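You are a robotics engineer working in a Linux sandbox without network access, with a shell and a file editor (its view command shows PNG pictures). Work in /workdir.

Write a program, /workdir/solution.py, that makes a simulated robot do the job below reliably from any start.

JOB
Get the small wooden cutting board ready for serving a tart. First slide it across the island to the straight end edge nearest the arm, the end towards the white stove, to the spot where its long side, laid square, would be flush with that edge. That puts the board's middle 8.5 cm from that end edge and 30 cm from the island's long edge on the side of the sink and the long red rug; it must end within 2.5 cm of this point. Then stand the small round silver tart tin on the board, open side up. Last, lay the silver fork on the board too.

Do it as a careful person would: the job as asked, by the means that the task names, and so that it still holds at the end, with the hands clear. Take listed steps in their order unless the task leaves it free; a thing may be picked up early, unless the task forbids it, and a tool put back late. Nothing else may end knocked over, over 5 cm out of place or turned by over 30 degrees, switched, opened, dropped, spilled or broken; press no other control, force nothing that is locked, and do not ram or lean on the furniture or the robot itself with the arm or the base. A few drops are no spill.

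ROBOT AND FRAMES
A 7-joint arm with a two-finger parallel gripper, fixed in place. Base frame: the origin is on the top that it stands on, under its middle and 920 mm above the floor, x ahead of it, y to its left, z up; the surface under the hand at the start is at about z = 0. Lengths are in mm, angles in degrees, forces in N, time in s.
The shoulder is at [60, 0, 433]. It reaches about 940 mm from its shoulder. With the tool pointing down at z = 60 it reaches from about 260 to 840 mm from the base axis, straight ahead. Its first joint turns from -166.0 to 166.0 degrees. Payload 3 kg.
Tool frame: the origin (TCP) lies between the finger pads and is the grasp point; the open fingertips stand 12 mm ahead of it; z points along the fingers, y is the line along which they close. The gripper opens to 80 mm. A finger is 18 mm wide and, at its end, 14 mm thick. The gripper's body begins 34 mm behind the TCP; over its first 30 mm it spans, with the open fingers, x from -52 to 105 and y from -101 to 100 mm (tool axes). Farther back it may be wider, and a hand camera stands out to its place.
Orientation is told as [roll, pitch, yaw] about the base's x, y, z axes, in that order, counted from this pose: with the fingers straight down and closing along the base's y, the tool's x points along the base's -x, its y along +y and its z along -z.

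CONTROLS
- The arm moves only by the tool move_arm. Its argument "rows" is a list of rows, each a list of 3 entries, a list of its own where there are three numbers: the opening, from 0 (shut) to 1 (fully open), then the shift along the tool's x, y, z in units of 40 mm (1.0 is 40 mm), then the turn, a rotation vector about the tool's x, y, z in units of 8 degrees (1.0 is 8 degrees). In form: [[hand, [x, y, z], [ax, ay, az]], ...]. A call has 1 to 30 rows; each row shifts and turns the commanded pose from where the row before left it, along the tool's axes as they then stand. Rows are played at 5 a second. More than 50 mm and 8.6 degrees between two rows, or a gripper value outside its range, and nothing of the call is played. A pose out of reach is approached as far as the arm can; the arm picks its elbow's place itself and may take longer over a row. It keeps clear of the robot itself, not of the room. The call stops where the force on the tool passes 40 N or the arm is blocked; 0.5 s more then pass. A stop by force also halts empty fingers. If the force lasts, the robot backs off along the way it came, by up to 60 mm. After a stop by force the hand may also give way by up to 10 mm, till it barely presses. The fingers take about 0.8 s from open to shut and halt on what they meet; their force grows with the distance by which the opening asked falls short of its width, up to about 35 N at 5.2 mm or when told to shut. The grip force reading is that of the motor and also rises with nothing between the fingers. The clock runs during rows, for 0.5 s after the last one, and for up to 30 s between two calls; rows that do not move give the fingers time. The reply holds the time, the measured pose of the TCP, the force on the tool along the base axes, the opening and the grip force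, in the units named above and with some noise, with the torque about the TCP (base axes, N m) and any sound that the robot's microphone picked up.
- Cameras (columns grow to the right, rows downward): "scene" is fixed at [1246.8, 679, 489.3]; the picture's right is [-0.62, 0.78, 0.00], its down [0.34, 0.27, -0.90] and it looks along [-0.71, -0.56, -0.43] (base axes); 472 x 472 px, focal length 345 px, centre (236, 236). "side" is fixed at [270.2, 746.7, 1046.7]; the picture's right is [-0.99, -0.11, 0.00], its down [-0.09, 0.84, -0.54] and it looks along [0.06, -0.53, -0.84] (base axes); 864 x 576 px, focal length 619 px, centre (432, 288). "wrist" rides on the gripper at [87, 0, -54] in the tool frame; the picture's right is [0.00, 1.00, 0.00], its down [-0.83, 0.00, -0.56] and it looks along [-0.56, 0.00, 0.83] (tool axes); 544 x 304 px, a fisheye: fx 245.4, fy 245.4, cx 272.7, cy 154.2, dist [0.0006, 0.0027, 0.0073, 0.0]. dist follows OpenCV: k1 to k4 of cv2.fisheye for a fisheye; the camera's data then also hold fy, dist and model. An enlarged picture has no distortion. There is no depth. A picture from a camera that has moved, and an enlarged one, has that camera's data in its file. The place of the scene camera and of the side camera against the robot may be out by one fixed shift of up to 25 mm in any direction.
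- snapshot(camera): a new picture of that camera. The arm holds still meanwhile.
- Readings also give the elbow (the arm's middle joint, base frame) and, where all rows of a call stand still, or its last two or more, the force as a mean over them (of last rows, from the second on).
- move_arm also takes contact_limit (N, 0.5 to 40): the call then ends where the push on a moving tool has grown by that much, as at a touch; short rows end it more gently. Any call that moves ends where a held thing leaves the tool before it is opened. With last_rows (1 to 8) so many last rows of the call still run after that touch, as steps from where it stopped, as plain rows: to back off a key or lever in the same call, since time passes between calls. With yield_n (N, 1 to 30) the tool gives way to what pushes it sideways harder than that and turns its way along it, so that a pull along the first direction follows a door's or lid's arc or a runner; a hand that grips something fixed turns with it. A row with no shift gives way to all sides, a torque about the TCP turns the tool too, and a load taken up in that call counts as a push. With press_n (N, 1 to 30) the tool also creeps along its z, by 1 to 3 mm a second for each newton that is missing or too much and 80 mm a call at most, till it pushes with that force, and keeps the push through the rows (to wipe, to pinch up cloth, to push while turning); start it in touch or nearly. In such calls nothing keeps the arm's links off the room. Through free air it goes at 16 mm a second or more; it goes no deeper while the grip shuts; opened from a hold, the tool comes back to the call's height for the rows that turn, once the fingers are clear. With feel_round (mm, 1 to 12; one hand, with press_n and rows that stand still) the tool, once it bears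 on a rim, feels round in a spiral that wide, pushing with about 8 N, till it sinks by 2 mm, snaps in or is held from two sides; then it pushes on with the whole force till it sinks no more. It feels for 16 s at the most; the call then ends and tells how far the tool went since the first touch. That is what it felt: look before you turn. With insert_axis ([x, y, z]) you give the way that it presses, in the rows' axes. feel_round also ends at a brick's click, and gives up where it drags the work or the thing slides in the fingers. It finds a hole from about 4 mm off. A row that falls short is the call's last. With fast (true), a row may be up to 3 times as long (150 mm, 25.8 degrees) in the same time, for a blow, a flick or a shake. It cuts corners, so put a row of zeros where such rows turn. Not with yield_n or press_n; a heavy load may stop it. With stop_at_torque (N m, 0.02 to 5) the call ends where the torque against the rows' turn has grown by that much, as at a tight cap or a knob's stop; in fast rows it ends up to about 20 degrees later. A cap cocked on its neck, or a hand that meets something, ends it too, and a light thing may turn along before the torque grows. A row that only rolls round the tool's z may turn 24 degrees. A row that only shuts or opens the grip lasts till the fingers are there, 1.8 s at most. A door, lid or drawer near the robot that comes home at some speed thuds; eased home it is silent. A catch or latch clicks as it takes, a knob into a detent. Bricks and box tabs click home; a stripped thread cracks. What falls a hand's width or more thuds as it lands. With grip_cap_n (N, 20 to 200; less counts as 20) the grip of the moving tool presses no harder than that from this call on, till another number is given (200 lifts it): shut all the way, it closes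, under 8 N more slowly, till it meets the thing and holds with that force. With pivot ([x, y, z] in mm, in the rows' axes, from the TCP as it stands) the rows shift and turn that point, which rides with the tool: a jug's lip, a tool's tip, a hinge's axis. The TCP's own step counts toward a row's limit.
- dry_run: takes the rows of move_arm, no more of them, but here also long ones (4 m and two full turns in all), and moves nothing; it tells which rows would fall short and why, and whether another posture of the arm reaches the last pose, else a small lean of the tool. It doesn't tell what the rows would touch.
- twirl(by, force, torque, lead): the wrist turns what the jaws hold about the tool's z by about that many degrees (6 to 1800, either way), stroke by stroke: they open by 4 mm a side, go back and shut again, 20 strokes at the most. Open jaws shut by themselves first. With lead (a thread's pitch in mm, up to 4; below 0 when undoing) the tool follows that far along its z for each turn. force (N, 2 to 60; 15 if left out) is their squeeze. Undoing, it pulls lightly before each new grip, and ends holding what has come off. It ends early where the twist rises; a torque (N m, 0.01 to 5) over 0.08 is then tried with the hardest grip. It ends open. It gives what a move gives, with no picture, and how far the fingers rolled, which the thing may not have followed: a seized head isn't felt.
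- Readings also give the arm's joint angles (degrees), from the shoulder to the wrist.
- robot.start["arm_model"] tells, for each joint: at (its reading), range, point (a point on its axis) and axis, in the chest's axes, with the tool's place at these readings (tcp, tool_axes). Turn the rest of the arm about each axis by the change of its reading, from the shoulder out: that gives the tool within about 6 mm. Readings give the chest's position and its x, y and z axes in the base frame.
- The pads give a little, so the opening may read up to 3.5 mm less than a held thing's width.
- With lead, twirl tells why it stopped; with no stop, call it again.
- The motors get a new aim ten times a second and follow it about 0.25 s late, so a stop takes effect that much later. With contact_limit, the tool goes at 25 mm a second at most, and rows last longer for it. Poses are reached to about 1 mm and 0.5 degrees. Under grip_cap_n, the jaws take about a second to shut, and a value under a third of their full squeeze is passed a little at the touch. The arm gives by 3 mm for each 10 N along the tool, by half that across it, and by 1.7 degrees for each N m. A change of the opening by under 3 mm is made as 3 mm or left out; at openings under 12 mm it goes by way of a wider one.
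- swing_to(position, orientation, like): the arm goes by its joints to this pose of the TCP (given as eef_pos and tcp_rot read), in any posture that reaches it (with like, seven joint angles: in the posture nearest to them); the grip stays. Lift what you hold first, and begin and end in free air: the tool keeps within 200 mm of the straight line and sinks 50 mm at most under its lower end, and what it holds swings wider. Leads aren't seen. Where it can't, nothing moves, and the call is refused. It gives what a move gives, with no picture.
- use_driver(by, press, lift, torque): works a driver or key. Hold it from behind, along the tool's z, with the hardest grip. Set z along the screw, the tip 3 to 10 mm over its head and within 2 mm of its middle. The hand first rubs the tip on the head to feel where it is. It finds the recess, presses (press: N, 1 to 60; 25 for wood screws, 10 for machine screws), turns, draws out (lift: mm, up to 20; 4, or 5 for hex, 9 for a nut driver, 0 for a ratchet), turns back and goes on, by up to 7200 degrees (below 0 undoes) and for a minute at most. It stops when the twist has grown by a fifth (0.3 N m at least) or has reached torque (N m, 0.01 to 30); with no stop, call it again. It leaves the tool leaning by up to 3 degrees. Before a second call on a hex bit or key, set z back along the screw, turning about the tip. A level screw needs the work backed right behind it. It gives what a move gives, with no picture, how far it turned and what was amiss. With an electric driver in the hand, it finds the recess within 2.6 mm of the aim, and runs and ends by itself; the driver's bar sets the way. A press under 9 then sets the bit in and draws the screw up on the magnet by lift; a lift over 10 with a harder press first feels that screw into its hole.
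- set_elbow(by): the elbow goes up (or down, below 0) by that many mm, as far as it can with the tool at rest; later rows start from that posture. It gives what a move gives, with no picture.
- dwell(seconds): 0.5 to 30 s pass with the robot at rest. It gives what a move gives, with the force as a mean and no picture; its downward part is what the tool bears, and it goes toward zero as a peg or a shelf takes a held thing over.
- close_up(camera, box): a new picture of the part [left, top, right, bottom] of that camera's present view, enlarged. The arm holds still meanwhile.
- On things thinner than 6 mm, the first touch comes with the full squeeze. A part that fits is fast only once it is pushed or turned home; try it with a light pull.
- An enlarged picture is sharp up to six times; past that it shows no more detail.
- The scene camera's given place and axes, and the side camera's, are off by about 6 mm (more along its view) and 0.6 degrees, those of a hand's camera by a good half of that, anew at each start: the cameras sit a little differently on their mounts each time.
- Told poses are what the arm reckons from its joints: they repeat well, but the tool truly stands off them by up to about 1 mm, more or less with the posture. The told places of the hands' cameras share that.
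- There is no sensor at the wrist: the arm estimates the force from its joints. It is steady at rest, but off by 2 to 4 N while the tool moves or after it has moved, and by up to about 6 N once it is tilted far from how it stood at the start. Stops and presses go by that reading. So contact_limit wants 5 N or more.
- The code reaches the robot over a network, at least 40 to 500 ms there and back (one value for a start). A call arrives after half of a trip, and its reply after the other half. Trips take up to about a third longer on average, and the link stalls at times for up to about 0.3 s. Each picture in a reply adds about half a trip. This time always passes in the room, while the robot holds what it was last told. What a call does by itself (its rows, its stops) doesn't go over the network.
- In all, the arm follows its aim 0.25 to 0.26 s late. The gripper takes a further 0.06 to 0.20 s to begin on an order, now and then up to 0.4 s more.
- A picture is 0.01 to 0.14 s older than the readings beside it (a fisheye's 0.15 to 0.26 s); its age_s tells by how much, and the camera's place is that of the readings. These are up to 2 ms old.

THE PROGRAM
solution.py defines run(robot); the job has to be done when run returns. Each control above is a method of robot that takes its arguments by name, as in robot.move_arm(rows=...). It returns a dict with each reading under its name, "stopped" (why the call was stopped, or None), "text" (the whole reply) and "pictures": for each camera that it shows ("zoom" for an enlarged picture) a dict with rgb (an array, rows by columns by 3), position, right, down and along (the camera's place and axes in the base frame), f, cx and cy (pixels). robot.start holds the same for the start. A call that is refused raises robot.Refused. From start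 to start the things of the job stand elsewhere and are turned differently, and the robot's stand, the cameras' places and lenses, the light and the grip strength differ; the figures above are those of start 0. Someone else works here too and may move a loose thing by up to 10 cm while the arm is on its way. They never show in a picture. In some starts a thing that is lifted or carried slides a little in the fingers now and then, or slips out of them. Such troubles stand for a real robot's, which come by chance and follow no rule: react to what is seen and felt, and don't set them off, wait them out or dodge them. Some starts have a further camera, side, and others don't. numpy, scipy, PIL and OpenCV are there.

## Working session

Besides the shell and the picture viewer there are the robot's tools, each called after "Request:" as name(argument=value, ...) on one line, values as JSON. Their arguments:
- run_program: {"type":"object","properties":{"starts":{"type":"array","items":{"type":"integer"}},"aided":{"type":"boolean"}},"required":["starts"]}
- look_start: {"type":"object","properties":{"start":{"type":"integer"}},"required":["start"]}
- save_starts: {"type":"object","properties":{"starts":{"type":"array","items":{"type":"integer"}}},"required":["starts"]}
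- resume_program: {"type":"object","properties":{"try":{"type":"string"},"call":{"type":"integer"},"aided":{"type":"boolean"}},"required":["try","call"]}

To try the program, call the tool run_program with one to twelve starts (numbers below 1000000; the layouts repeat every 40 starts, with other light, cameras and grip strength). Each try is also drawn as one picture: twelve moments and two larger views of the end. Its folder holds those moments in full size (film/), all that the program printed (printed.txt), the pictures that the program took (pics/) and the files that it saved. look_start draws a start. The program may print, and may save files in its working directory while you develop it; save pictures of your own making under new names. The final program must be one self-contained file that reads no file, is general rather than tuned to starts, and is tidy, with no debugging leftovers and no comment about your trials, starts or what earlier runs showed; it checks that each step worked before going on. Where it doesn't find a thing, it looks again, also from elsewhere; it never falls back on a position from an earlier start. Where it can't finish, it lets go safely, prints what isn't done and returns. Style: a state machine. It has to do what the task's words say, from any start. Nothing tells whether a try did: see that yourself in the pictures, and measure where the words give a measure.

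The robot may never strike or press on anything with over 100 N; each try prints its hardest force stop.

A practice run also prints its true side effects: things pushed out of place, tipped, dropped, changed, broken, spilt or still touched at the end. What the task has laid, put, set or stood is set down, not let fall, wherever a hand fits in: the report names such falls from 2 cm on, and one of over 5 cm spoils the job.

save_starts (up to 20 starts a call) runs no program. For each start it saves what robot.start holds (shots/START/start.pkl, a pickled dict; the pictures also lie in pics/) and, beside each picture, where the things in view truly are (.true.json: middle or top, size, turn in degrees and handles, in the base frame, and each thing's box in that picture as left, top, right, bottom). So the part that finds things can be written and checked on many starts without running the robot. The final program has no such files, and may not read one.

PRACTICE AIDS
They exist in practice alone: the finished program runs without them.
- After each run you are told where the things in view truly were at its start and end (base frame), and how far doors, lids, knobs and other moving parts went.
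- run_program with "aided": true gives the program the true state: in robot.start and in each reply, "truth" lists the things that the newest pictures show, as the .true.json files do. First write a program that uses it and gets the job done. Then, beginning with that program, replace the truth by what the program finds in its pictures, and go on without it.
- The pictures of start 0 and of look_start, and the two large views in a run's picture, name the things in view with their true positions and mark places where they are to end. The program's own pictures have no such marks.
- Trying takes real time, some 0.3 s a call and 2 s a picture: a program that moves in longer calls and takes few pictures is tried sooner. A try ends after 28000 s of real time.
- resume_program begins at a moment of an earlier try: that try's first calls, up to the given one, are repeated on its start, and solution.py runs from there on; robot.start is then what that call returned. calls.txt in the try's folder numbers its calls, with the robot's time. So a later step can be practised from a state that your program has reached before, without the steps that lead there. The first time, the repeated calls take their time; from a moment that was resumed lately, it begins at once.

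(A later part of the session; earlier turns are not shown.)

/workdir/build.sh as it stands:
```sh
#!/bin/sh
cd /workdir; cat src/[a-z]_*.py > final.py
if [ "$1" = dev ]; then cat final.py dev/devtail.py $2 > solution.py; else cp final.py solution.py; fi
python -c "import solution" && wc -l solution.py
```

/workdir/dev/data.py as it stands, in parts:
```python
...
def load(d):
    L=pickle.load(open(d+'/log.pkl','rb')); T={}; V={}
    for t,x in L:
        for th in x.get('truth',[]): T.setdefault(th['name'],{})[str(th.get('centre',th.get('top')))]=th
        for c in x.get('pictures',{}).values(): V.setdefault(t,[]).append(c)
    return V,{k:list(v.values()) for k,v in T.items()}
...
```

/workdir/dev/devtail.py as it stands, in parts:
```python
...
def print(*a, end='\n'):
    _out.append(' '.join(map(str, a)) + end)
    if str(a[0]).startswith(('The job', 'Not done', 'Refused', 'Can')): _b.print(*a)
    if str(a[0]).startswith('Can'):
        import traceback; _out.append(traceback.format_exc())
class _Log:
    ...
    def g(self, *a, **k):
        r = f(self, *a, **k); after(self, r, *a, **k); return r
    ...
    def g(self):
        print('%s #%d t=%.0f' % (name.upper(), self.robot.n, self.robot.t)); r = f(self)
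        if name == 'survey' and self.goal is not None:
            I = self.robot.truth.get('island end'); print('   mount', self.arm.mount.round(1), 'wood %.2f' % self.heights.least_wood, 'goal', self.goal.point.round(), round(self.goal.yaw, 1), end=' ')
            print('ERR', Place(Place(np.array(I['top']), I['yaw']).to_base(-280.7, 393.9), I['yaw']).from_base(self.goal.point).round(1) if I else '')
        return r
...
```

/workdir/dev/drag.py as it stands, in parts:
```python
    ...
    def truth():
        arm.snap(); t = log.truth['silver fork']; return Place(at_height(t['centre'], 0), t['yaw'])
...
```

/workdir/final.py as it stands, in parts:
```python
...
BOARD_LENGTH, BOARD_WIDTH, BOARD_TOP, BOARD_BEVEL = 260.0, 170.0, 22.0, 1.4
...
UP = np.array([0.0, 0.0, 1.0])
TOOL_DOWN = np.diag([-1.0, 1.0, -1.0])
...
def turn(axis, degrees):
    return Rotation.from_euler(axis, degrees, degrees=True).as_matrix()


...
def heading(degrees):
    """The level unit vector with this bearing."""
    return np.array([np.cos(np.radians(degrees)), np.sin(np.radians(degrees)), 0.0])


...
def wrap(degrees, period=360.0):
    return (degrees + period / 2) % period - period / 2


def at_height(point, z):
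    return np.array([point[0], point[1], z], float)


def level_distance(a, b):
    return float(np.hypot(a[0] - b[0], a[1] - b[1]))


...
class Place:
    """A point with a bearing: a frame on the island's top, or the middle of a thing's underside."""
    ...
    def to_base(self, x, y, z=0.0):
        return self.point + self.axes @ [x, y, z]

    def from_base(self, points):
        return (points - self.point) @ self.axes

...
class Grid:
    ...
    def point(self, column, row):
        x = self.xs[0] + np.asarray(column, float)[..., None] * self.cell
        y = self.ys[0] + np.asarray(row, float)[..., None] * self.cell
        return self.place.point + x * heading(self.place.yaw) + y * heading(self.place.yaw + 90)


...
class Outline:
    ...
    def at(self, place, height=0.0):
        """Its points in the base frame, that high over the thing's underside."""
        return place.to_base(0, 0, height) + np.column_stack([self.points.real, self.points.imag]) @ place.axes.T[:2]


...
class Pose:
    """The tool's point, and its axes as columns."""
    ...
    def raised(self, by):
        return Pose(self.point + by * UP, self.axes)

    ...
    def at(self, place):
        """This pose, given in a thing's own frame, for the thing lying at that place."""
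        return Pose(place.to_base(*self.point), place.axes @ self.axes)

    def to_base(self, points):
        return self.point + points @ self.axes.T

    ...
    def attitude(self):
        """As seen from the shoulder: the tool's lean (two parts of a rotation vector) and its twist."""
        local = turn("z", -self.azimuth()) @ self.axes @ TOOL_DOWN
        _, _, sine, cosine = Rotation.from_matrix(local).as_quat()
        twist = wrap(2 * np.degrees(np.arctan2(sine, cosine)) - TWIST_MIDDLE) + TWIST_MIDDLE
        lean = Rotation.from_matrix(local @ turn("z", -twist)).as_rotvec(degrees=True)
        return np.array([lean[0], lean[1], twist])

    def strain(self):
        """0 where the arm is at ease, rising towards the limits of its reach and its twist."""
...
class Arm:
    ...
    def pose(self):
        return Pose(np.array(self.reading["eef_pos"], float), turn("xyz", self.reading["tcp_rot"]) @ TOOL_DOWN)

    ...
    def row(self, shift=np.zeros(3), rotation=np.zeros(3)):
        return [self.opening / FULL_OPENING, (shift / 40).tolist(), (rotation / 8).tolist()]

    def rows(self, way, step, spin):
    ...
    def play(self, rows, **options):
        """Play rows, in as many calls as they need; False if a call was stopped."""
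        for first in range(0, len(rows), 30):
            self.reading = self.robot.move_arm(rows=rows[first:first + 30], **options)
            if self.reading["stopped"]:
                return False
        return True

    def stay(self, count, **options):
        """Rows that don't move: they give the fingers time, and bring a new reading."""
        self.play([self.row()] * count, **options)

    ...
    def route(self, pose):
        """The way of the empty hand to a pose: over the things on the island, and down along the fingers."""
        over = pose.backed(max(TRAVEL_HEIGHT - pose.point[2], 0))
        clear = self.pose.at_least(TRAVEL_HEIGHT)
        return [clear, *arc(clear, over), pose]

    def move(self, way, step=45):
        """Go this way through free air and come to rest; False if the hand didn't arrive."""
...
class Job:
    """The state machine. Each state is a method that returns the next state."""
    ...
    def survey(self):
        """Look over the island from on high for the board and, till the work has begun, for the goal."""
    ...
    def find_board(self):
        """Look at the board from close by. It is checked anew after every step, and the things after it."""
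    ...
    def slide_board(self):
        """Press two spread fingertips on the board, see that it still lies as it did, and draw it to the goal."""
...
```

```bash
cd /workdir && ./build.sh && md5sum solution.py; cat dev/strokes.py dev/strokes2.py dev/an26.py; python dev/an26.py 026 2>&1 | tail -30; python dev/an26.py 027 2>&1 | tail -30
```

```text
1229 solution.py
e6e91f819c796b2dcfb8658b12cea8f6  solution.py

# ---- dev: many short strokes in several ways, counting force stops
def _go(job):
    job.survey(); job.find_board(); job.slide_board(); job.find_board()
    arm, log = job.arm, job.robot; rng = np.random.default_rng(1); res = []
    def hit():
        s = arm.reading['stopped']; return s.split(' N ')[0].split('stopped in ')[-1].replace(': the force on the tool passed its limit at', '') if s and 'passed its limit' in s else None
    for n in range(64):
        way = 'ABCD'[n % 4]
        t = log.truth['bread board']; b = Place(at_height(t['centre'], 0), job.goal.yaw + wrap(t['yaw'] - job.goal.yaw, 180))
        axes = turn('z', 90) @ turn('y', 10 * (way == 'D')) @ TOOL_DOWN
        rel = Pose(np.array([0, -10, BOARD_TOP + tip_height(axes, 80)]), axes); start = rel.at(b)
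        to = job.goal.to_base(rng.uniform(-8, 8), -45 if job.goal.from_base(b.point)[1] > -28 else -10)
        end = rel.at(Place(to, job.goal.yaw + rng.uniform(-3, 3)))
        arm.opening = 80; arm.move(arm.route(start.raised(7)) if n == 0 else [arm.pose.raised(7), start.raised(7)])
        arm.feel(start, beyond=8); hits = [hit()]; p0 = arm.pose
        end = Pose(at_height(end.point, p0.point[2]), end.axes)
        def ramp(z):
            out = []
            for s in (0.04, 0.16, 0.4, 0.7, 1.0):
                out.append(Pose(p0.point + s * (end.point - p0.point) - z * UP, p0.axes @ Rotation.from_rotvec(s * Rotation.from_matrix(p0.axes.T @ end.axes).as_rotvec()).as_matrix()))
            return out
        if way in 'AD':
            arm.stay(3, press_n=12); hits.append(hit())
            arm.follow([end], step=15, press_n=12); hits.append(hit())
        elif way == 'B':
            arm.play([arm.row()] * 3 + arm.rows(ramp(0), 15, 8), press_n=12); hits += [None, hit()]
        else:
            arm.play(arm.rows([p0.raised(-4)], 1.4, 8) + arm.rows([p0, *ramp(0)], 15, 8)); hits += [None, hit()]
        F = arm.reading['wrist_force']; arm.stay(1)
        t2 = log.truth['bread board']
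        res.append((way, hits, level_distance(t2['centre'], t['centre']), level_distance(end.point, p0.point), F[2]))
    arm.move([arm.pose.raised(50)]); _pk.dump(res, open('strokes.pkl', 'wb'))
Job.run = _go

# ---- dev: many short strokes in several ways, counting force stops
def _go(job):
    job.survey(); job.find_board(); job.slide_board(); job.find_board()
    arm, log = job.arm, job.robot; rng = np.random.default_rng(2); res = []
    def hit():
        s = arm.reading['stopped']; return s.split(' N ')[0].split('stopped in ')[-1].replace(': the force on the tool passed its limit at', '') if s and 'passed its limit' in s else None
    for n in range(80):
        way = 'AEFGH'[n % 5]
        t = log.truth['bread board']; b = Place(at_height(t['centre'], 0), job.goal.yaw + wrap(t['yaw'] - job.goal.yaw, 180))
        axes = turn('z', 0 if way == 'H' else 90) @ TOOL_DOWN
        rel = Pose(np.array([0, -10, BOARD_TOP + tip_height(axes, 80)]), axes); start = rel.at(b)
        to = job.goal.to_base(rng.uniform(-8, 8), -45 if job.goal.from_base(b.point)[1] > -28 else -10)
        end = rel.at(Place(to, job.goal.yaw + rng.uniform(-3, 3)))
        arm.move([arm.pose.raised(7)])
        arm.grip(20 if way == 'F' else 80); arm.move(arm.route(start.raised(7)) if n == 0 else [start.raised(7)])
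        arm.feel(start, beyond=8); hits = [hit()]; p0 = arm.pose
        end = Pose(at_height(end.point, p0.point[2]), end.axes)
        F = {'E': 6, 'G': 22}.get(way, 12)
        arm.stay(3, press_n=F); hits.append(hit())
        arm.follow([Pose(at_height(end.point, arm.pose.point[2]), end.axes)], step=15, press_n=F); hits.append(hit())
        F = arm.reading['wrist_force']; arm.stay(1)
        t2 = log.truth['bread board']
        res.append((way, hits, level_distance(t2['centre'], t['centre']), level_distance(end.point, p0.point), F[2]))
    arm.move([arm.pose.raised(50)]); _pk.dump(res, open('strokes.pkl', 'wb'))
Job.run = _go
import pickle,glob,sys,numpy as np,collections
R=collections.defaultdict(list)
for d in sorted(glob.glob(f'runs/{sys.argv[1]}_*')):
    try: r=pickle.load(open(d+'/strokes.pkl','rb'))
    except Exception as e: print(d,e); continue
    for x in r: R[x[0]].append((d,)+tuple(x[1:]))
for w,l in sorted(R.items()):
    print(w,len(l),'feel',sum(x[1][0] is not None for x in l),'press',sum(x[1][1] is not None for x in l),'stroke',sum(x[1][2] is not None for x in l),
      'ratio(no stop) %.2f min %.2f'%(np.mean([x[2]/x[3] for x in l if not any(x[1])]),np.min([x[2]/x[3] for x in l if not any(x[1])])),'Fz %.1f'%np.mean([x[4] for x in l]))
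    print('   ',[ (x[0][-2:],[h for h in x[1]]) for x in l if any(x[1])])
A 64 feel 2 press 2 stroke 4 ratio(no stop) 0.86 min 0.75 Fz 10.6
    [('35', [None, 'row 1 40', None]), ('35', [None, 'row 3 64', None]), ('35', [None, None, 'row 2 40']), ('38', [None, None, 'row 2 40']), ('64', [None, None, 'row 2 40']), ('64', ['row 2 40', None, None]), ('70', [None, None, 'row 2 42']), ('70', ['row 2 40', None, None])]
B 64 feel 0 press 0 stroke 10 ratio(no stop) 0.85 min 0.61 Fz 10.5
    [('35', [None, None, 'row 6 40']), ('35', [None, None, 'row 2 42']), ('35', [None, None, 'row 6 40']), ('35', [None, None, 'row 6 60']), ('38', [None, None, 'row 7 40']), ('64', [None, None, 'row 3 42']), ('64', [None, None, 'row 2 43']), ('70', [None, None, 'row 2 40']), ('70', [None, None, 'row 6 40']), ('70', [None, None, 'row 2 40'])]
C 64 feel 2 press 0 stroke 13 ratio(no stop) 0.82 min 0.65 Fz 7.1
    [('35', [None, None, 'row 7 42']), ('35', [None, None, 'row 7 56']), ('38', [None, None, 'row 7 40']), ('38', [None, None, 'row 7 40']), ('38', ['row 6 40', None, None]), ('38', [None, None, 'row 7 40']), ('38', ['row 6 40', None, 'row 6 42']), ('64', [None, None, 'row 5 40']), ('64', [None, None, 'row 4 40']), ('64', [None, None, 'row 7 40']), ('64', [None, None, 'row 1 40']), ('70', [None, None, 'row 3 40']), ('70', [None, None, 'row 7 40']), ('70', [None, None, 'row 3 40'])]
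D 64 feel 13 press 8 stroke 11 ratio(no stop) 0.59 min 0.21 Fz 8.7
    [('35', [None, 'row 3 42', 'row 2 49']), ('35', ['row 5 41', None, None]), ('35', [None, None, 'row 2 67']), ('35', [None, None, 'row 2 64']), ('35', ['row 5 40', None, None]), ('35', [None, None, 'row 2 40']), ('35', [None, None, 'row 2 40']), ('38', [None, None, 'row 2 40']), ('38', ['row 5 40', 'row 1 40', 'row 2 40']), ('38', [None, 'row 3 40', None]), ('38', ['row 5 40', None, None]), ('38', [None, None, 'row 2 40']), ('38', ['row 5 40', None, None]), ('38', ['row 4 40', None, None]), ('64', [None, 'row 3 40', None]), ('64', [None, None, 'row 3 40']), ('64', ['row 5 40', None, None]), ('64', [None, 'row 2 47', None]), ('64', ['row 5 40', None, 'row 2 55']), ('64', ['row 5 40', 'row 3 44', None]), ('70', ['row 5 40', None, None]), ('70', ['row 5 40', None, None]), ('70', [None, 'row 2 40', None]), ('70', [None, 'row 2 40', None]), ('70', ['row 5 40', None, None]), ('70', ['row 5 40', None, None]), ('70', [None, None, 'row 2 40'])]
A 64 feel 1 press 3 stroke 5 ratio(no stop) 0.88 min 0.76 Fz 11.0
    [('35', [None, None, 'row 2 40']), ('35', ['row 5 40', None, None]), ('35', [None, None, 'row 2 40']), ('35', [None, None, 'row 2 70']), ('38', [None, 'row 3 40', None]), ('38', [None, 'row 3 40', None]), ('38', [None, None, 'row 2 40']), ('64', [None, 'row 3 43', None]), ('70', [None, None, 'row 2 40'])]
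E 64 feel 2 press 3 stroke 3 ratio(no stop) 0.82 min 0.58 Fz 6.0
    [('38', ['row 6 40', None, None]), ('38', [None, 'row 2 40', None]), ('38', [None, 'row 3 40', None]), ('64', [None, None, 'row 2 52']), ('64', [None, 'row 2 40', None]), ('64', [None, None, 'row 2 40']), ('70', [None, None, 'row 2 40']), ('70', ['row 5 40', None, None])]
F 64 feel 3 press 5 stroke 1 ratio(no stop) 0.90 min 0.76 Fz 11.7
    [('35', [None, None, 'row 2 40']), ('35', [None, 'row 3 40', None]), ('35', ['row 5 40', None, None]), ('38', ['row 5 40', None, None]), ('38', [None, 'row 3 40', None]), ('64', [None, 'row 3 60', None]), ('70', [None, 'row 3 45', None]), ('70', ['row 6 40', 'row 2 47', None])]
G 64 feel 2 press 8 stroke 7 ratio(no stop) 0.90 min 0.77 Fz 19.0
    [('35', [None, None, 'row 2 40']), ('35', [None, 'row 3 40', None]), ('35', [None, 'row 2 40', None]), ('35', [None, None, 'row 2 40']), ('35', ['row 5 40', None, None]), ('38', ['row 6 40', None, None]), ('38', [None, 'row 2 40', None]), ('38', [None, None, 'row 2 40']), ('38', [None, 'row 3 40', None]), ('38', [None, 'row 2 40', None]), ('38', [None, None, 'row 2 40']), ('64', [None, None, 'row 2 40']), ('64', [None, 'row 2 40', None]), ('70', [None, 'row 3 40', None]), ('70', [None, 'row 2 40', None]), ('70', [None, None, 'row 2 40']), ('70', [None, None, 'row 2 40'])]
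H 64 feel 0 press 3 stroke 10 ratio(no stop) 0.83 min 0.58 Fz 10.2
    [('35', [None, None, 'row 2 43']), ('38', [None, None, 'row 2 40']), ('38', [None, None, 'row 2 40']), ('38', [None, None, 'row 2 40']), ('38', [None, None, 'row 2 40']), ('64', [None, None, 'row 2 40']), ('64', [None, None, 'row 2 40']), ('64', [None, None, 'row 2 40']), ('70', [None, 'row 2 40', None]), ('70', [None, 'row 3 40', None]), ('70', [None, None, 'row 2 42']), ('70', [None, None, 'row 2 40']), ('70', [None, 'row 2 40', None])]
```

```bash
cd /workdir && cat > dev/strokes3.py <<'E'

# ---- dev: side pushes (P) and flying landings (L), counting force stops
def _go(job):
    job.survey(); job.find_board(); job.slide_board(); job.find_board()
    arm, log = job.arm, job.robot; rng = np.random.default_rng(3); res = []
    def hit():
        s = arm.reading['stopped']; return s.split(' N ')[0].split('stopped in ')[-1].replace(': the force on the tool passed its limit at', '') if s else None
    def board():
        t = log.truth['bread board']; return Place(at_height(t['centre'], 0), job.goal.yaw + wrap(t['yaw'] - job.goal.yaw, 180))
    arm.opening = 80
    for n in range(60):
        way = 'PPL'[n % 3]; b = board(); g = job.goal.from_base(b.point)
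        if way == 'L':
            axes = turn('z', 90) @ TOOL_DOWN
            rel = Pose(np.array([0, -10, BOARD_TOP + 12]), axes); start = rel.at(b)
            to = job.goal.to_base(rng.uniform(-40, -20), -110 if g[1] > -70 else -30); end = rel.at(Place(to, job.goal.yaw))
            u = (end.point - start.point); u /= np.linalg.norm(u)
            arm.move(arm.route(Pose(start.point - 16 * u + 5 * UP, start.axes)))
            arm.play(arm.rows([Pose(start.point + 12 * u - 4 * UP, start.axes), end.raised(-4), end.raised(25)], 12, 8)); hits = [hit()]
            want = to - b.point; info = ()
        else:
            w = b.from_base(job.goal.to_base(rng.uniform(-100, 20), rng.uniform(-150, -20)))
            k = int(abs(w[1]) > abs(w[0])); side = b.yaw + (0 if w[0] > 0 else 180) if k == 0 else b.yaw + (90 if w[1] > 0 else -90)
            depth = (130, 85)[k]; f = Place(b.point, side); d = f.from_base(b.to_base(*w)); d[0] = max(d[0], 25); d[1] = np.clip(d[1], -0.8 * d[0], 0.8 * d[0])
            aside = np.clip(-depth * d[1] / d[0], -(28, 70)[k], (28, 70)[k]); rot = np.clip(job.goal.yaw - b.yaw, -d[0] / 5, d[0] / 5)
            opts = []
            for flip in (0, 180):
                rel = Pose(np.array([-depth - 9, aside, 18.]), turn('z', flip) @ TOOL_DOWN)
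                s, t, e = Pose(rel.point - [12, 0, 0], rel.axes).at(f), rel.at(f), rel.at(Place(f.to_base(*d), side + rot))
                opts.append((s.strain() + abs(s.attitude()[2] - 45) / 100, s, t, e, flip))
            _, s, t, e, flip = min(opts, key=lambda o: o[0])
            arm.move(arm.route(s)); hits = [hit()]
            arm.play(arm.rows([t], 6, 8) + arm.rows([t, e], 15, 8)[len(arm.rows([t], 15, 8)):] + [arm.row()] * 2); hits.append(hit())
            F = arm.reading['wrist_force']
            arm.move([Pose(arm.pose.point - 8 * heading(side), arm.pose.axes), Pose(arm.pose.point - 8 * heading(side) + 40 * UP, arm.pose.axes)]); hits.append(hit())
            want = f.to_base(*d) - b.point; b2 = board()
            info = (k, flip, d[:2].round().tolist(), round(aside), round(rot, 1), (f.from_base(b2.point) - d)[:2].round().tolist(), round(b2.yaw - b.yaw - rot, 1), F)
        arm.stay(1); b2 = board()
        res.append((way, hits, level_distance(b2.point - b.point, want), info))
    arm.move([arm.pose.raised(50)]); _pk.dump(res, open('strokes.pkl', 'wb'))
Job.run = _go
E
./build.sh dev dev/strokes3.py
```

```text
1342 solution.py
```

Request:
run_program(starts=[35,64,70], aided=true)

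```text
start 35: the program ran to its end; ended at 594 s after 252 calls; force stops 9, the hardest at 40 N; side effects: none; picture: runs/041_start35/film.png
truly, at the start (base frame, mm): bread board middle [363.0, 308.0, 11.0], turned -90.0 degrees; island end top [190.0, -210.0, 0.0], turned -90.0 degrees; tart tin middle [573.0, -684.0, 12.0], turned -137.0 degrees; silver fork middle [260.0, -640.0, 5.0], turned -94.0 degrees; dish cloth middle [302.0, -212.0, 1.0], its own corners [[178.0, -101.0, 1.0], [189.0, -328.0, 1.0], [418.0, -318.0, 1.0], [407.0, -92.0, 1.0]], 100% lying open; wooden spoon middle [370.0, -430.0, 4.0], turned -5.0 degrees
truly, at the end (base frame, mm): bread board middle [550.0, 108.0, 11.0], turned -87.0 degrees; island end top [190.0, -210.0, 0.0], turned -90.0 degrees; tart tin middle [573.0, -684.0, 12.0], turned -137.0 degrees; silver fork middle [260.0, -640.0, 5.0], turned -94.0 degrees; dish cloth middle [302.0, -212.0, 1.0], its own corners [[178.0, -101.0, 1.0], [189.0, -328.0, 1.0], [418.0, -318.0, 1.0], [407.0, -92.0, 1.0]], 100% lying open
truly, parts that move: second island drawer slides from 0 (shut) to 390 (open) mm: 0 at the start, 0 to 0 on the way, 0 at the end

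start 64: the program ran to its end; ended at 562 s after 253 calls; force stops 11, the hardest at 40 N; side effects: none; picture: runs/041_start64/film.png
truly, at the start (base frame, mm): bread board middle [156.0, 574.0, 11.0], turned -45.0 degrees; island end top [212.0, 57.0, 0.0], turned -45.0 degrees; tart tin middle [848.0, 15.0, 12.0], turned 110.0 degrees; silver fork middle [607.0, -217.0, 5.0], turned 144.0 degrees; wooden spoon middle [495.0, 28.0, 4.0], turned 40.0 degrees; walnut middle [612.0, 30.0, 13.0], turned -52.0 degrees; dish cloth middle [293.0, 135.0, 1.0], its own corners [[127.0, 125.0, 1.0], [295.0, -27.0, 1.0], [450.0, 142.0, 1.0], [282.0, 294.0, 1.0]], 100% lying open; walnut middle [690.0, 80.0, 13.0], turned -46.0 degrees
truly, at the end (base frame, mm): bread board middle [241.0, 543.0, 11.0], turned -45.0 degrees; island end top [212.0, 57.0, 0.0], turned -45.0 degrees; tart tin middle [848.0, 15.0, 12.0], turned 110.0 degrees; silver fork middle [607.0, -217.0, 5.0], turned 144.0 degrees; dish cloth middle [293.0, 135.0, 1.0], its own corners [[127.0, 125.0, 1.0], [295.0, -27.0, 1.0], [450.0, 142.0, 1.0], [282.0, 294.0, 1.0]], 100% lying open
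truly, parts that move: second island drawer slides from 0 (shut) to 390 (open) mm: 0 at the start, 0 to 0 on the way, 0 at the end

start 70: the program ran to its end; ended at 521 s after 254 calls; force stops 12, the hardest at 40 N; side effects: none; picture: runs/041_start70/film.png
truly, at the start (base frame, mm): bread board middle [182.0, 390.0, 11.0], turned -45.0 degrees; island end top [389.0, 92.0, 0.0], turned -45.0 degrees; tart tin middle [835.0, -36.0, 12.0], turned 117.0 degrees; silver fork middle [887.0, -135.0, 5.0], turned 42.0 degrees; dish cloth middle [469.0, 170.0, 1.0], its own corners [[304.0, 161.0, 1.0], [472.0, 8.0, 1.0], [627.0, 177.0, 1.0], [459.0, 330.0, 1.0]], 100% lying open; wooden spoon middle [672.0, 64.0, 4.0], turned 40.0 degrees; walnut middle [591.0, -119.0, 13.0], turned -58.0 degrees; walnut middle [789.0, 65.0, 13.0], turned -52.0 degrees; walnut middle [867.0, 115.0, 13.0], turned -46.0 degrees
truly, at the end (base frame, mm): bread board middle [420.0, 572.0, 11.0], turned -47.0 degrees; island end top [389.0, 92.0, 0.0], turned -45.0 degrees; tart tin middle [835.0, -36.0, 12.0], turned 117.0 degrees; silver fork middle [887.0, -135.0, 5.0], turned 42.0 degrees; dish cloth middle [469.0, 170.0, 1.0], its own corners [[304.0, 161.0, 1.0], [472.0, 8.0, 1.0], [627.0, 177.0, 1.0], [459.0, 330.0, 1.0]], 100% lying open
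truly, parts that move: soap dispenser pump slides from 0 (shut) to 13 (open) mm: -0 at the start, -0 to -0 on the way, -0 at the end; second island drawer slides from 0 (shut) to 390 (open) mm: 0 at the start, 0 to 0 on the way, 0 at the end
```

```bash
cd /workdir && ./build.sh; cat > dev/an41.py <<'E'
import pickle,glob,sys,numpy as np,collections
R=collections.defaultdict(list)
for d in sorted(glob.glob(f'runs/{sys.argv[1]}_*')):
    for x in pickle.load(open(d+'/strokes.pkl','rb')): R[x[0]].append(x)
for w,l in R.items():
    print(w,len(l),'with stop',sum(any(x[1]) for x in l),collections.Counter(str(x[1]) for x in l if any(x[1])),'miss median %.1f p90 %.1f'%tuple(np.percentile([x[2] for x in l if not any(x[1])],[50,90])))
for x in R['P'][:int(sys.argv[2])]: print(x[1],'%.0f'%x[2],*x[3])
E
python dev/an41.py 041 40
```

```text
1229 solution.py
P 120 with stop 31 Counter({"[None, 'row 6 40', None]": 12, "[None, 'row 7 40', None]": 10, "[None, 'row 5 40', None]": 4, "[None, 'row 9 40', None]": 2, "[None, 'row 11 40', None]": 2, "[None, 'row 8 40', None]": 1}) miss median 9.7 p90 24.4
L 60 with stop 1 Counter({"['row 3 40']": 1}) miss median 6.0 p90 9.0
[None, None, None] 37 1 180 [93.0, -69.0] 63 -5.9 [3.0, 37.0] -0.1 [2.2, -0.7, -0.3]
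[None, None, None] 23 0 180 [49.0, 39.0] -28 0.1 [-1.0, -23.0] -0.1 [0.1, 1.6, -0.2]
[None, None, None] 5 1 180 [53.0, -9.0] 14 5.1 [-1.0, 5.0] -0.1 [2.3, 0.4, 1.2]
[None, None, None] 18 0 0 [38.0, -30.0] 28 0.1 [-0.0, 18.0] -0.1 [-0.1, -3.0, 4.3]
[None, None, None] 4 1 180 [45.0, -10.0] 18 -1.9 [0.0, 4.0] -0.1 [1.4, -0.8, -0.5]
[None, None, None] 1 1 0 [25.0, -0.0] 1 0.1 [1.0, -1.0] -0.1 [-2.0, -0.2, -0.2]
[None, None, None] 6 0 180 [44.0, -9.0] 27 1.1 [-1.0, 6.0] -0.1 [-0.8, 1.6, 0.6]
[None, 'row 7 40', None] 40 1 0 [48.0, 36.0] -65 0.1 [-26.0, -30.0] -0.1 [0.0, 0.9, 0.1]
[None, 'row 9 40', None] 12 0 0 [70.0, -10.0] 18 -0.9 [-10.0, 6.0] -0.1 [0.5, -0.7, 0.4]
[None, None, None] 14 1 180 [80.0, 26.0] -27 0.1 [-1.0, -14.0] -0.1 [2.9, -0.7, 0.2]
[None, None, None] 1 1 180 [55.0, -1.0] 1 -0.9 [-1.0, 0.0] -0.1 [2.9, -1.3, 2.6]
[None, None, None] 13 1 180 [58.0, 23.0] -33 0.1 [-1.0, -13.0] -0.1 [4.6, 0.0, 0.9]
[None, 'row 6 40', None] 25 0 0 [35.0, -7.0] 26 0.1 [-24.0, 5.0] -0.1 [0.4, -0.8, -1.0]
[None, None, None] 5 1 0 [114.0, -10.0] 7 0.1 [1.0, 5.0] -0.1 [-2.0, 0.6, 0.8]
[None, None, None] 3 0 180 [25.0, -7.0] 28 -2.9 [-0.0, 3.0] -0.1 [1.0, 1.3, 2.5]
[None, 'row 6 40', None] 40 1 0 [51.0, 0.0] 0 0.1 [-40.0, -0.0] -0.1 [0.1, 1.5, -1.5]
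[None, None, None] 19 0 180 [36.0, -29.0] 28 3.1 [-1.0, 19.0] -0.1 [0.2, 3.1, 1.3]
[None, None, None] 1 0 0 [25.0, -2.0] 9 0.1 [0.0, 1.0] -0.1 [1.0, -4.0, 1.4]
[None, None, None] 16 1 0 [69.0, -30.0] 37 -4.9 [2.0, 16.0] -0.1 [-1.7, -2.0, 0.3]
[None, None, None] 1 0 0 [63.0, 4.0] -9 0.1 [-0.0, -1.0] -0.1 [1.3, -0.8, -0.6]
[None, None, None] 3 1 180 [28.0, -4.0] 12 -4.9 [-1.0, 3.0] -0.1 [2.9, -1.4, 1.7]
[None, None, None] 12 0 180 [25.0, 18.0] -28 0.1 [-1.0, -12.0] -0.1 [1.1, 1.2, -0.2]
[None, 'row 7 40', None] 37 0 0 [45.0, 36.0] -28 2.1 [-23.0, -29.0] -2.1 [0.7, -2.4, -0.7]
[None, None, None] 4 1 180 [29.0, -8.0] 25 2.1 [-1.0, 4.0] -0.1 [2.2, -1.0, -0.1]
[None, 'row 7 40', None] 51 1 0 [52.0, 42.0] -67 1.1 [-35.0, -37.0] -0.1 [-0.2, -2.8, -0.2]
[None, None, None] 7 0 180 [32.0, 12.0] -28 0.1 [-1.0, -7.0] -0.1 [-3.2, 3.9, 1.1]
[None, 'row 6 40', None] 28 0 0 [55.0, 4.0] -10 -0.9 [-28.0, -4.0] -0.1 [0.7, -1.8, 0.8]
[None, None, None] 7 0 0 [32.0, -10.0] 28 0.1 [-1.0, 6.0] -0.1 [-0.8, -5.1, 0.3]
[None, None, None] 2 1 0 [79.0, -0.0] 0 3.1 [-0.0, 1.0] -0.1 [-1.2, -0.1, 2.1]
[None, None, None] 14 0 180 [25.0, -20.0] 28 0.1 [-1.0, 14.0] -0.1 [0.2, 0.8, 0.0]
[None, None, None] 11 1 180 [35.0, -18.0] 45 -0.9 [0.0, 11.0] -0.1 [2.7, 1.3, 2.5]
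[None, None, None] 11 0 0 [32.0, -17.0] 28 0.1 [0.0, 11.0] -0.1 [0.2, -4.5, 0.5]
[None, None, None] 34 1 180 [71.0, -57.0] 68 -1.9 [1.0, 34.0] -0.1 [4.1, -2.3, 0.6]
[None, None, None] 6 1 0 [72.0, -10.0] 12 0.1 [0.0, 6.0] -0.1 [0.6, -1.4, 0.1]
[None, None, None] 4 1 180 [25.0, 8.0] -28 4.1 [-0.0, -4.0] -0.1 [3.6, -0.7, 0.6]
[None, None, None] 8 1 0 [70.0, 15.0] -18 0.1 [1.0, -8.0] -0.1 [0.2, -1.1, -1.1]
[None, None, None] 1 0 180 [25.0, 1.0] -7 1.1 [-1.0, 1.0] -0.1 [2.2, 1.8, 0.4]
[None, None, None] 9 1 0 [38.0, 16.0] -37 0.1 [-0.0, -9.0] -0.1 [-1.7, -0.9, -1.2]
[None, None, None] 8 1 0 [27.0, 12.0] -39 0.1 [-1.0, -7.0] -0.1 [-3.3, -0.4, -0.3]
[None, 'row 6 40', None] 19 0 0 [46.0, 7.0] -18 0.1 [-18.0, -5.0] -0.1 [1.6, 0.2, 0.6]
```

```bash
cd /workdir && cat > dev/strokes4.py <<'E'

# ---- dev: flying landings of several speeds, counting force stops
def _go(job):
    job.survey(); job.find_board(); job.slide_board(); job.find_board()
    arm, log = job.arm, job.robot; rng = np.random.default_rng(int(abs(job.board.point[0]) * 10)); res = []
    def hit():
        s = arm.reading['stopped']; return s.split(' N ')[0].split('stopped in ')[-1].replace(': the force on the tool passed its limit at', '') if s else None
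    def board():
        t = log.truth['bread board']; return Place(at_height(t['centre'], 0), job.goal.yaw + wrap(t['yaw'] - job.goal.yaw, 180))
    arm.opening = 80
    for n in range(105):
        way = 'LMN'[n % 3]; step = dict(L=12, M=7, N=20)[way]; b = board()
        axes = turn('z', 90) @ TOOL_DOWN
        rel = Pose(np.array([0, -25, BOARD_TOP + 12]), axes); start = rel.at(b)
        to = job.goal.to_base(rng.uniform(-110, 10), rng.uniform(-150, -15))
        if n % 2: to = b.point + (to - b.point) * min(1, rng.uniform(10, 30) / level_distance(to, b.point))
        end = rel.at(Place(to, job.goal.yaw))
        u = (end.point - start.point); u /= np.linalg.norm(u)
        above = Pose(start.point - 22 * u + 5 * UP, start.axes)
        arm.move(arm.route(above) if n == 0 else [above.raised(10), above])
        arm.play(arm.rows([Pose(start.point + 6 * u - 4 * UP, start.axes), end.raised(-4), end.raised(20)], step, 8)); hits = [hit()]
        if hits[0]: arm.move([arm.pose.raised(20)])
        b2 = board(); err = b2.point - to
        res.append((way, hits, level_distance(b2.point, to), (level_distance(to, b.point), err @ u, np.cross(u, err)[2], b2.yaw - job.goal.yaw, b.yaw - job.goal.yaw)))
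    arm.move([arm.pose.raised(50)]); _pk.dump(res, open('strokes.pkl', 'wb'))
Job.run = _go
E
./build.sh dev dev/strokes4.py
```

```text
1327 solution.py
```

Request:
run_program(starts=[35,64,70,309], aided=true)

```text
start 35: the program ran to its end; ended at 559 s after 259 calls; force stops 14, the hardest at 59 N; side effects: none; picture: runs/042_start35/film.png
truly, at the start (base frame, mm): bread board middle [363.0, 308.0, 11.0], turned -90.0 degrees; island end top [190.0, -210.0, 0.0], turned -90.0 degrees; tart tin middle [573.0, -684.0, 12.0], turned -137.0 degrees; silver fork middle [260.0, -640.0, 5.0], turned -94.0 degrees; dish cloth middle [302.0, -212.0, 1.0], its own corners [[178.0, -101.0, 1.0], [189.0, -328.0, 1.0], [418.0, -318.0, 1.0], [407.0, -92.0, 1.0]], 100% lying open; wooden spoon middle [370.0, -430.0, 4.0], turned -5.0 degrees
truly, at the end (base frame, mm): bread board middle [511.0, 126.0, 11.0], turned -91.0 degrees; island end top [190.0, -210.0, 0.0], turned -90.0 degrees; tart tin middle [573.0, -684.0, 12.0], turned -137.0 degrees; silver fork middle [260.0, -640.0, 5.0], turned -94.0 degrees; dish cloth middle [302.0, -212.0, 1.0], its own corners [[178.0, -101.0, 1.0], [189.0, -328.0, 1.0], [418.0, -318.0, 1.0], [407.0, -92.0, 1.0]], 100% lying open
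truly, parts that move: second island drawer slides from 0 (shut) to 390 (open) mm: 0 at the start, 0 to 0 on the way, 0 at the end

start 64: the program ran to its end; ended at 515 s after 251 calls; force stops 9, the hardest at 49 N; side effects: none; picture: runs/042_start64/film.png
truly, at the start (base frame, mm): bread board middle [156.0, 574.0, 11.0], turned -45.0 degrees; island end top [212.0, 57.0, 0.0], turned -45.0 degrees; tart tin middle [848.0, 15.0, 12.0], turned 110.0 degrees; silver fork middle [607.0, -217.0, 5.0], turned 144.0 degrees; wooden spoon middle [495.0, 28.0, 4.0], turned 40.0 degrees; walnut middle [612.0, 30.0, 13.0], turned -52.0 degrees; dish cloth middle [293.0, 135.0, 1.0], its own corners [[127.0, 125.0, 1.0], [295.0, -27.0, 1.0], [450.0, 142.0, 1.0], [282.0, 294.0, 1.0]], 100% lying open; walnut middle [690.0, 80.0, 13.0], turned -46.0 degrees
truly, at the end (base frame, mm): bread board middle [169.0, 517.0, 11.0], turned -44.0 degrees; island end top [212.0, 57.0, 0.0], turned -45.0 degrees; tart tin middle [848.0, 15.0, 12.0], turned 110.0 degrees; silver fork middle [607.0, -217.0, 5.0], turned 144.0 degrees; dish cloth middle [293.0, 135.0, 1.0], its own corners [[127.0, 125.0, 1.0], [295.0, -27.0, 1.0], [450.0, 142.0, 1.0], [282.0, 294.0, 1.0]], 100% lying open
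truly, parts that move: second island drawer slides from 0 (shut) to 390 (open) mm: 0 at the start, 0 to 0 on the way, 0 at the end

start 70: the program ran to its end; ended at 475 s after 242 calls; force stops 4, the hardest at 46 N; side effects: none; picture: runs/042_start70/film.png
truly, at the start (base frame, mm): bread board middle [182.0, 390.0, 11.0], turned -45.0 degrees; island end top [389.0, 92.0, 0.0], turned -45.0 degrees; tart tin middle [835.0, -36.0, 12.0], turned 117.0 degrees; silver fork middle [887.0, -135.0, 5.0], turned 42.0 degrees; dish cloth middle [469.0, 170.0, 1.0], its own corners [[304.0, 161.0, 1.0], [472.0, 8.0, 1.0], [627.0, 177.0, 1.0], [459.0, 330.0, 1.0]], 100% lying open; wooden spoon middle [672.0, 64.0, 4.0], turned 40.0 degrees; walnut middle [591.0, -119.0, 13.0], turned -58.0 degrees; walnut middle [789.0, 65.0, 13.0], turned -52.0 degrees; walnut middle [867.0, 115.0, 13.0], turned -46.0 degrees
truly, at the end (base frame, mm): bread board middle [416.0, 570.0, 11.0], turned -44.0 degrees; island end top [389.0, 92.0, 0.0], turned -45.0 degrees; tart tin middle [835.0, -36.0, 12.0], turned 117.0 degrees; silver fork middle [887.0, -135.0, 5.0], turned 42.0 degrees; dish cloth middle [469.0, 170.0, 1.0], its own corners [[304.0, 161.0, 1.0], [472.0, 8.0, 1.0], [627.0, 177.0, 1.0], [459.0, 330.0, 1.0]], 100% lying open
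truly, parts that move: soap dispenser pump slides from 0 (shut) to 13 (open) mm: -0 at the start, -0 to -0 on the way, -0 at the end; second island drawer slides from 0 (shut) to 390 (open) mm: 0 at the start, 0 to 0 on the way, 0 at the end

start 309: the program ran to its end; ended at 484 s after 251 calls; force stops 11, the hardest at 53 N; side effects: none; picture: runs/042_start309/film.png
truly, at the start (base frame, mm): bread board middle [263.0, 365.0, 11.0], turned -90.0 degrees; island end top [190.0, -110.0, 0.0], turned -90.0 degrees; tart tin middle [574.0, -601.0, 12.0], turned 12.0 degrees; silver fork middle [361.0, -577.0, 5.0], turned -164.0 degrees; wooden spoon middle [370.0, -330.0, 4.0], turned -5.0 degrees; dish cloth middle [302.0, -112.0, 1.0], its own corners [[178.0, -1.0, 1.0], [189.0, -228.0, 1.0], [418.0, -218.0, 1.0], [407.0, 8.0, 1.0]], 100% lying open; walnut middle [454.0, -412.0, 13.0], turned -97.0 degrees; walnut middle [544.0, -432.0, 13.0], turned -91.0 degrees
truly, at the end (base frame, mm): bread board middle [516.0, 267.0, 11.0], turned -91.0 degrees; island end top [190.0, -110.0, 0.0], turned -90.0 degrees; tart tin middle [574.0, -601.0, 12.0], turned 12.0 degrees; silver fork middle [361.0, -577.0, 5.0], turned -164.0 degrees; top island drawer middle [250.0, 274.0, -174.0], slid to 0.0 (shut 0.0, open 390.0); dish cloth middle [302.0, -112.0, 1.0], its own corners [[178.0, -1.0, 1.0], [189.0, -228.0, 1.0], [418.0, -218.0, 1.0], [407.0, 8.0, 1.0]], 100% lying open
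truly, parts that move: top island drawer slides from 0 (shut) to 390 (open) mm: 0 at the start, 0 to 0 on the way, 0 at the end; second island drawer slides from 0 (shut) to 390 (open) mm: 0 at the start, 0 to 0 on the way, 0 at the end; bowl drawer slides from 0 (shut) to 390 (open) mm: 0 at the start, 0 to 0 on the way, 0 at the end
```

```bash
cd /workdir && ./build.sh; python dev/an41.py 042 0; python - <<'E'
import pickle,glob,numpy as np
R=[x for d in sorted(glob.glob('runs/042_*')) for x in pickle.load(open(d+'/strokes.pkl','rb'))]
for w in 'LMN':
    for lo,hi in((0,31),(31,70),(70,999)):
        l=[x for x in R if x[0]==w and lo<=x[3][0]<hi]; ok=np.array([x[3] for x in l if not x[1][0]])
        print(w,lo,len(l),'stops',[x[1][0][4:] for x in l if x[1][0]],'along %.1f+-%.1f across %.1f yaw %.1f'%(ok[:,1].mean(),ok[:,1].std(),ok[:,2].std(),ok[:,3].std()))
E
```

```text
1229 solution.py
L 140 with stop 11 Counter({"['row 4 40']": 6, "['row 3 40']": 2, "['row 4 53']": 1, "['row 3 42']": 1, "['row 3 41']": 1}) miss median 2.8 p90 5.1
M 140 with stop 14 Counter({"['row 5 40']": 8, "['row 6 40']": 2, "['row 6 50']": 1, "['row 6 59']": 1, "['row 7 53']": 1, "['row 12 40']": 1}) miss median 6.0 p90 16.4
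N 140 with stop 13 Counter({"['row 3 40']": 8, "['row 3 42']": 1, "['row 3 43']": 1, "['row 3 48']": 1, "['row 3 49']": 1, "['row 3 46']": 1}) miss median 2.7 p90 5.5
L 0 82 stops ['3 40', '3 42', '4 40', '3 41', '4 40'] along 1.3+-3.0 across 1.4 yaw 2.2
L 31 34 stops ['4 40', '4 40'] along -0.8+-2.6 across 1.4 yaw 1.6
L 70 24 stops ['4 53', '4 40', '3 40', '4 40'] along -1.6+-3.1 across 1.5 yaw 3.2
M 0 83 stops ['6 50', '5 40', '5 40', '6 40', '5 40', '6 40', '5 40', '5 40'] along -4.0+-4.0 across 1.6 yaw 2.2
M 31 31 stops ['12 40'] along -8.6+-5.5 across 3.2 yaw 3.3
M 70 26 stops ['5 40', '6 59', '7 53', '5 40', '5 40'] along -14.7+-7.7 across 4.4 yaw 5.3
N 0 80 stops ['3 42', '3 40', '3 40', '3 40', '3 49', '3 40', '3 46'] along 2.3+-2.4 across 1.4 yaw 2.6
N 31 36 stops ['3 40', '3 43', '3 40'] along -0.3+-2.8 across 1.4 yaw 1.9
N 70 24 stops ['3 40', '3 48', '3 40'] along -2.8+-5.4 across 1.6 yaw 4.6
```

```bash
cd /workdir && md5sum solution.py dev/final_run039.py runs/039_start300/solution.py
```

```text
e6e91f819c796b2dcfb8658b12cea8f6  solution.py
e6e91f819c796b2dcfb8658b12cea8f6  dev/final_run039.py
e6e91f819c796b2dcfb8658b12cea8f6  runs/039_start300/solution.py
```

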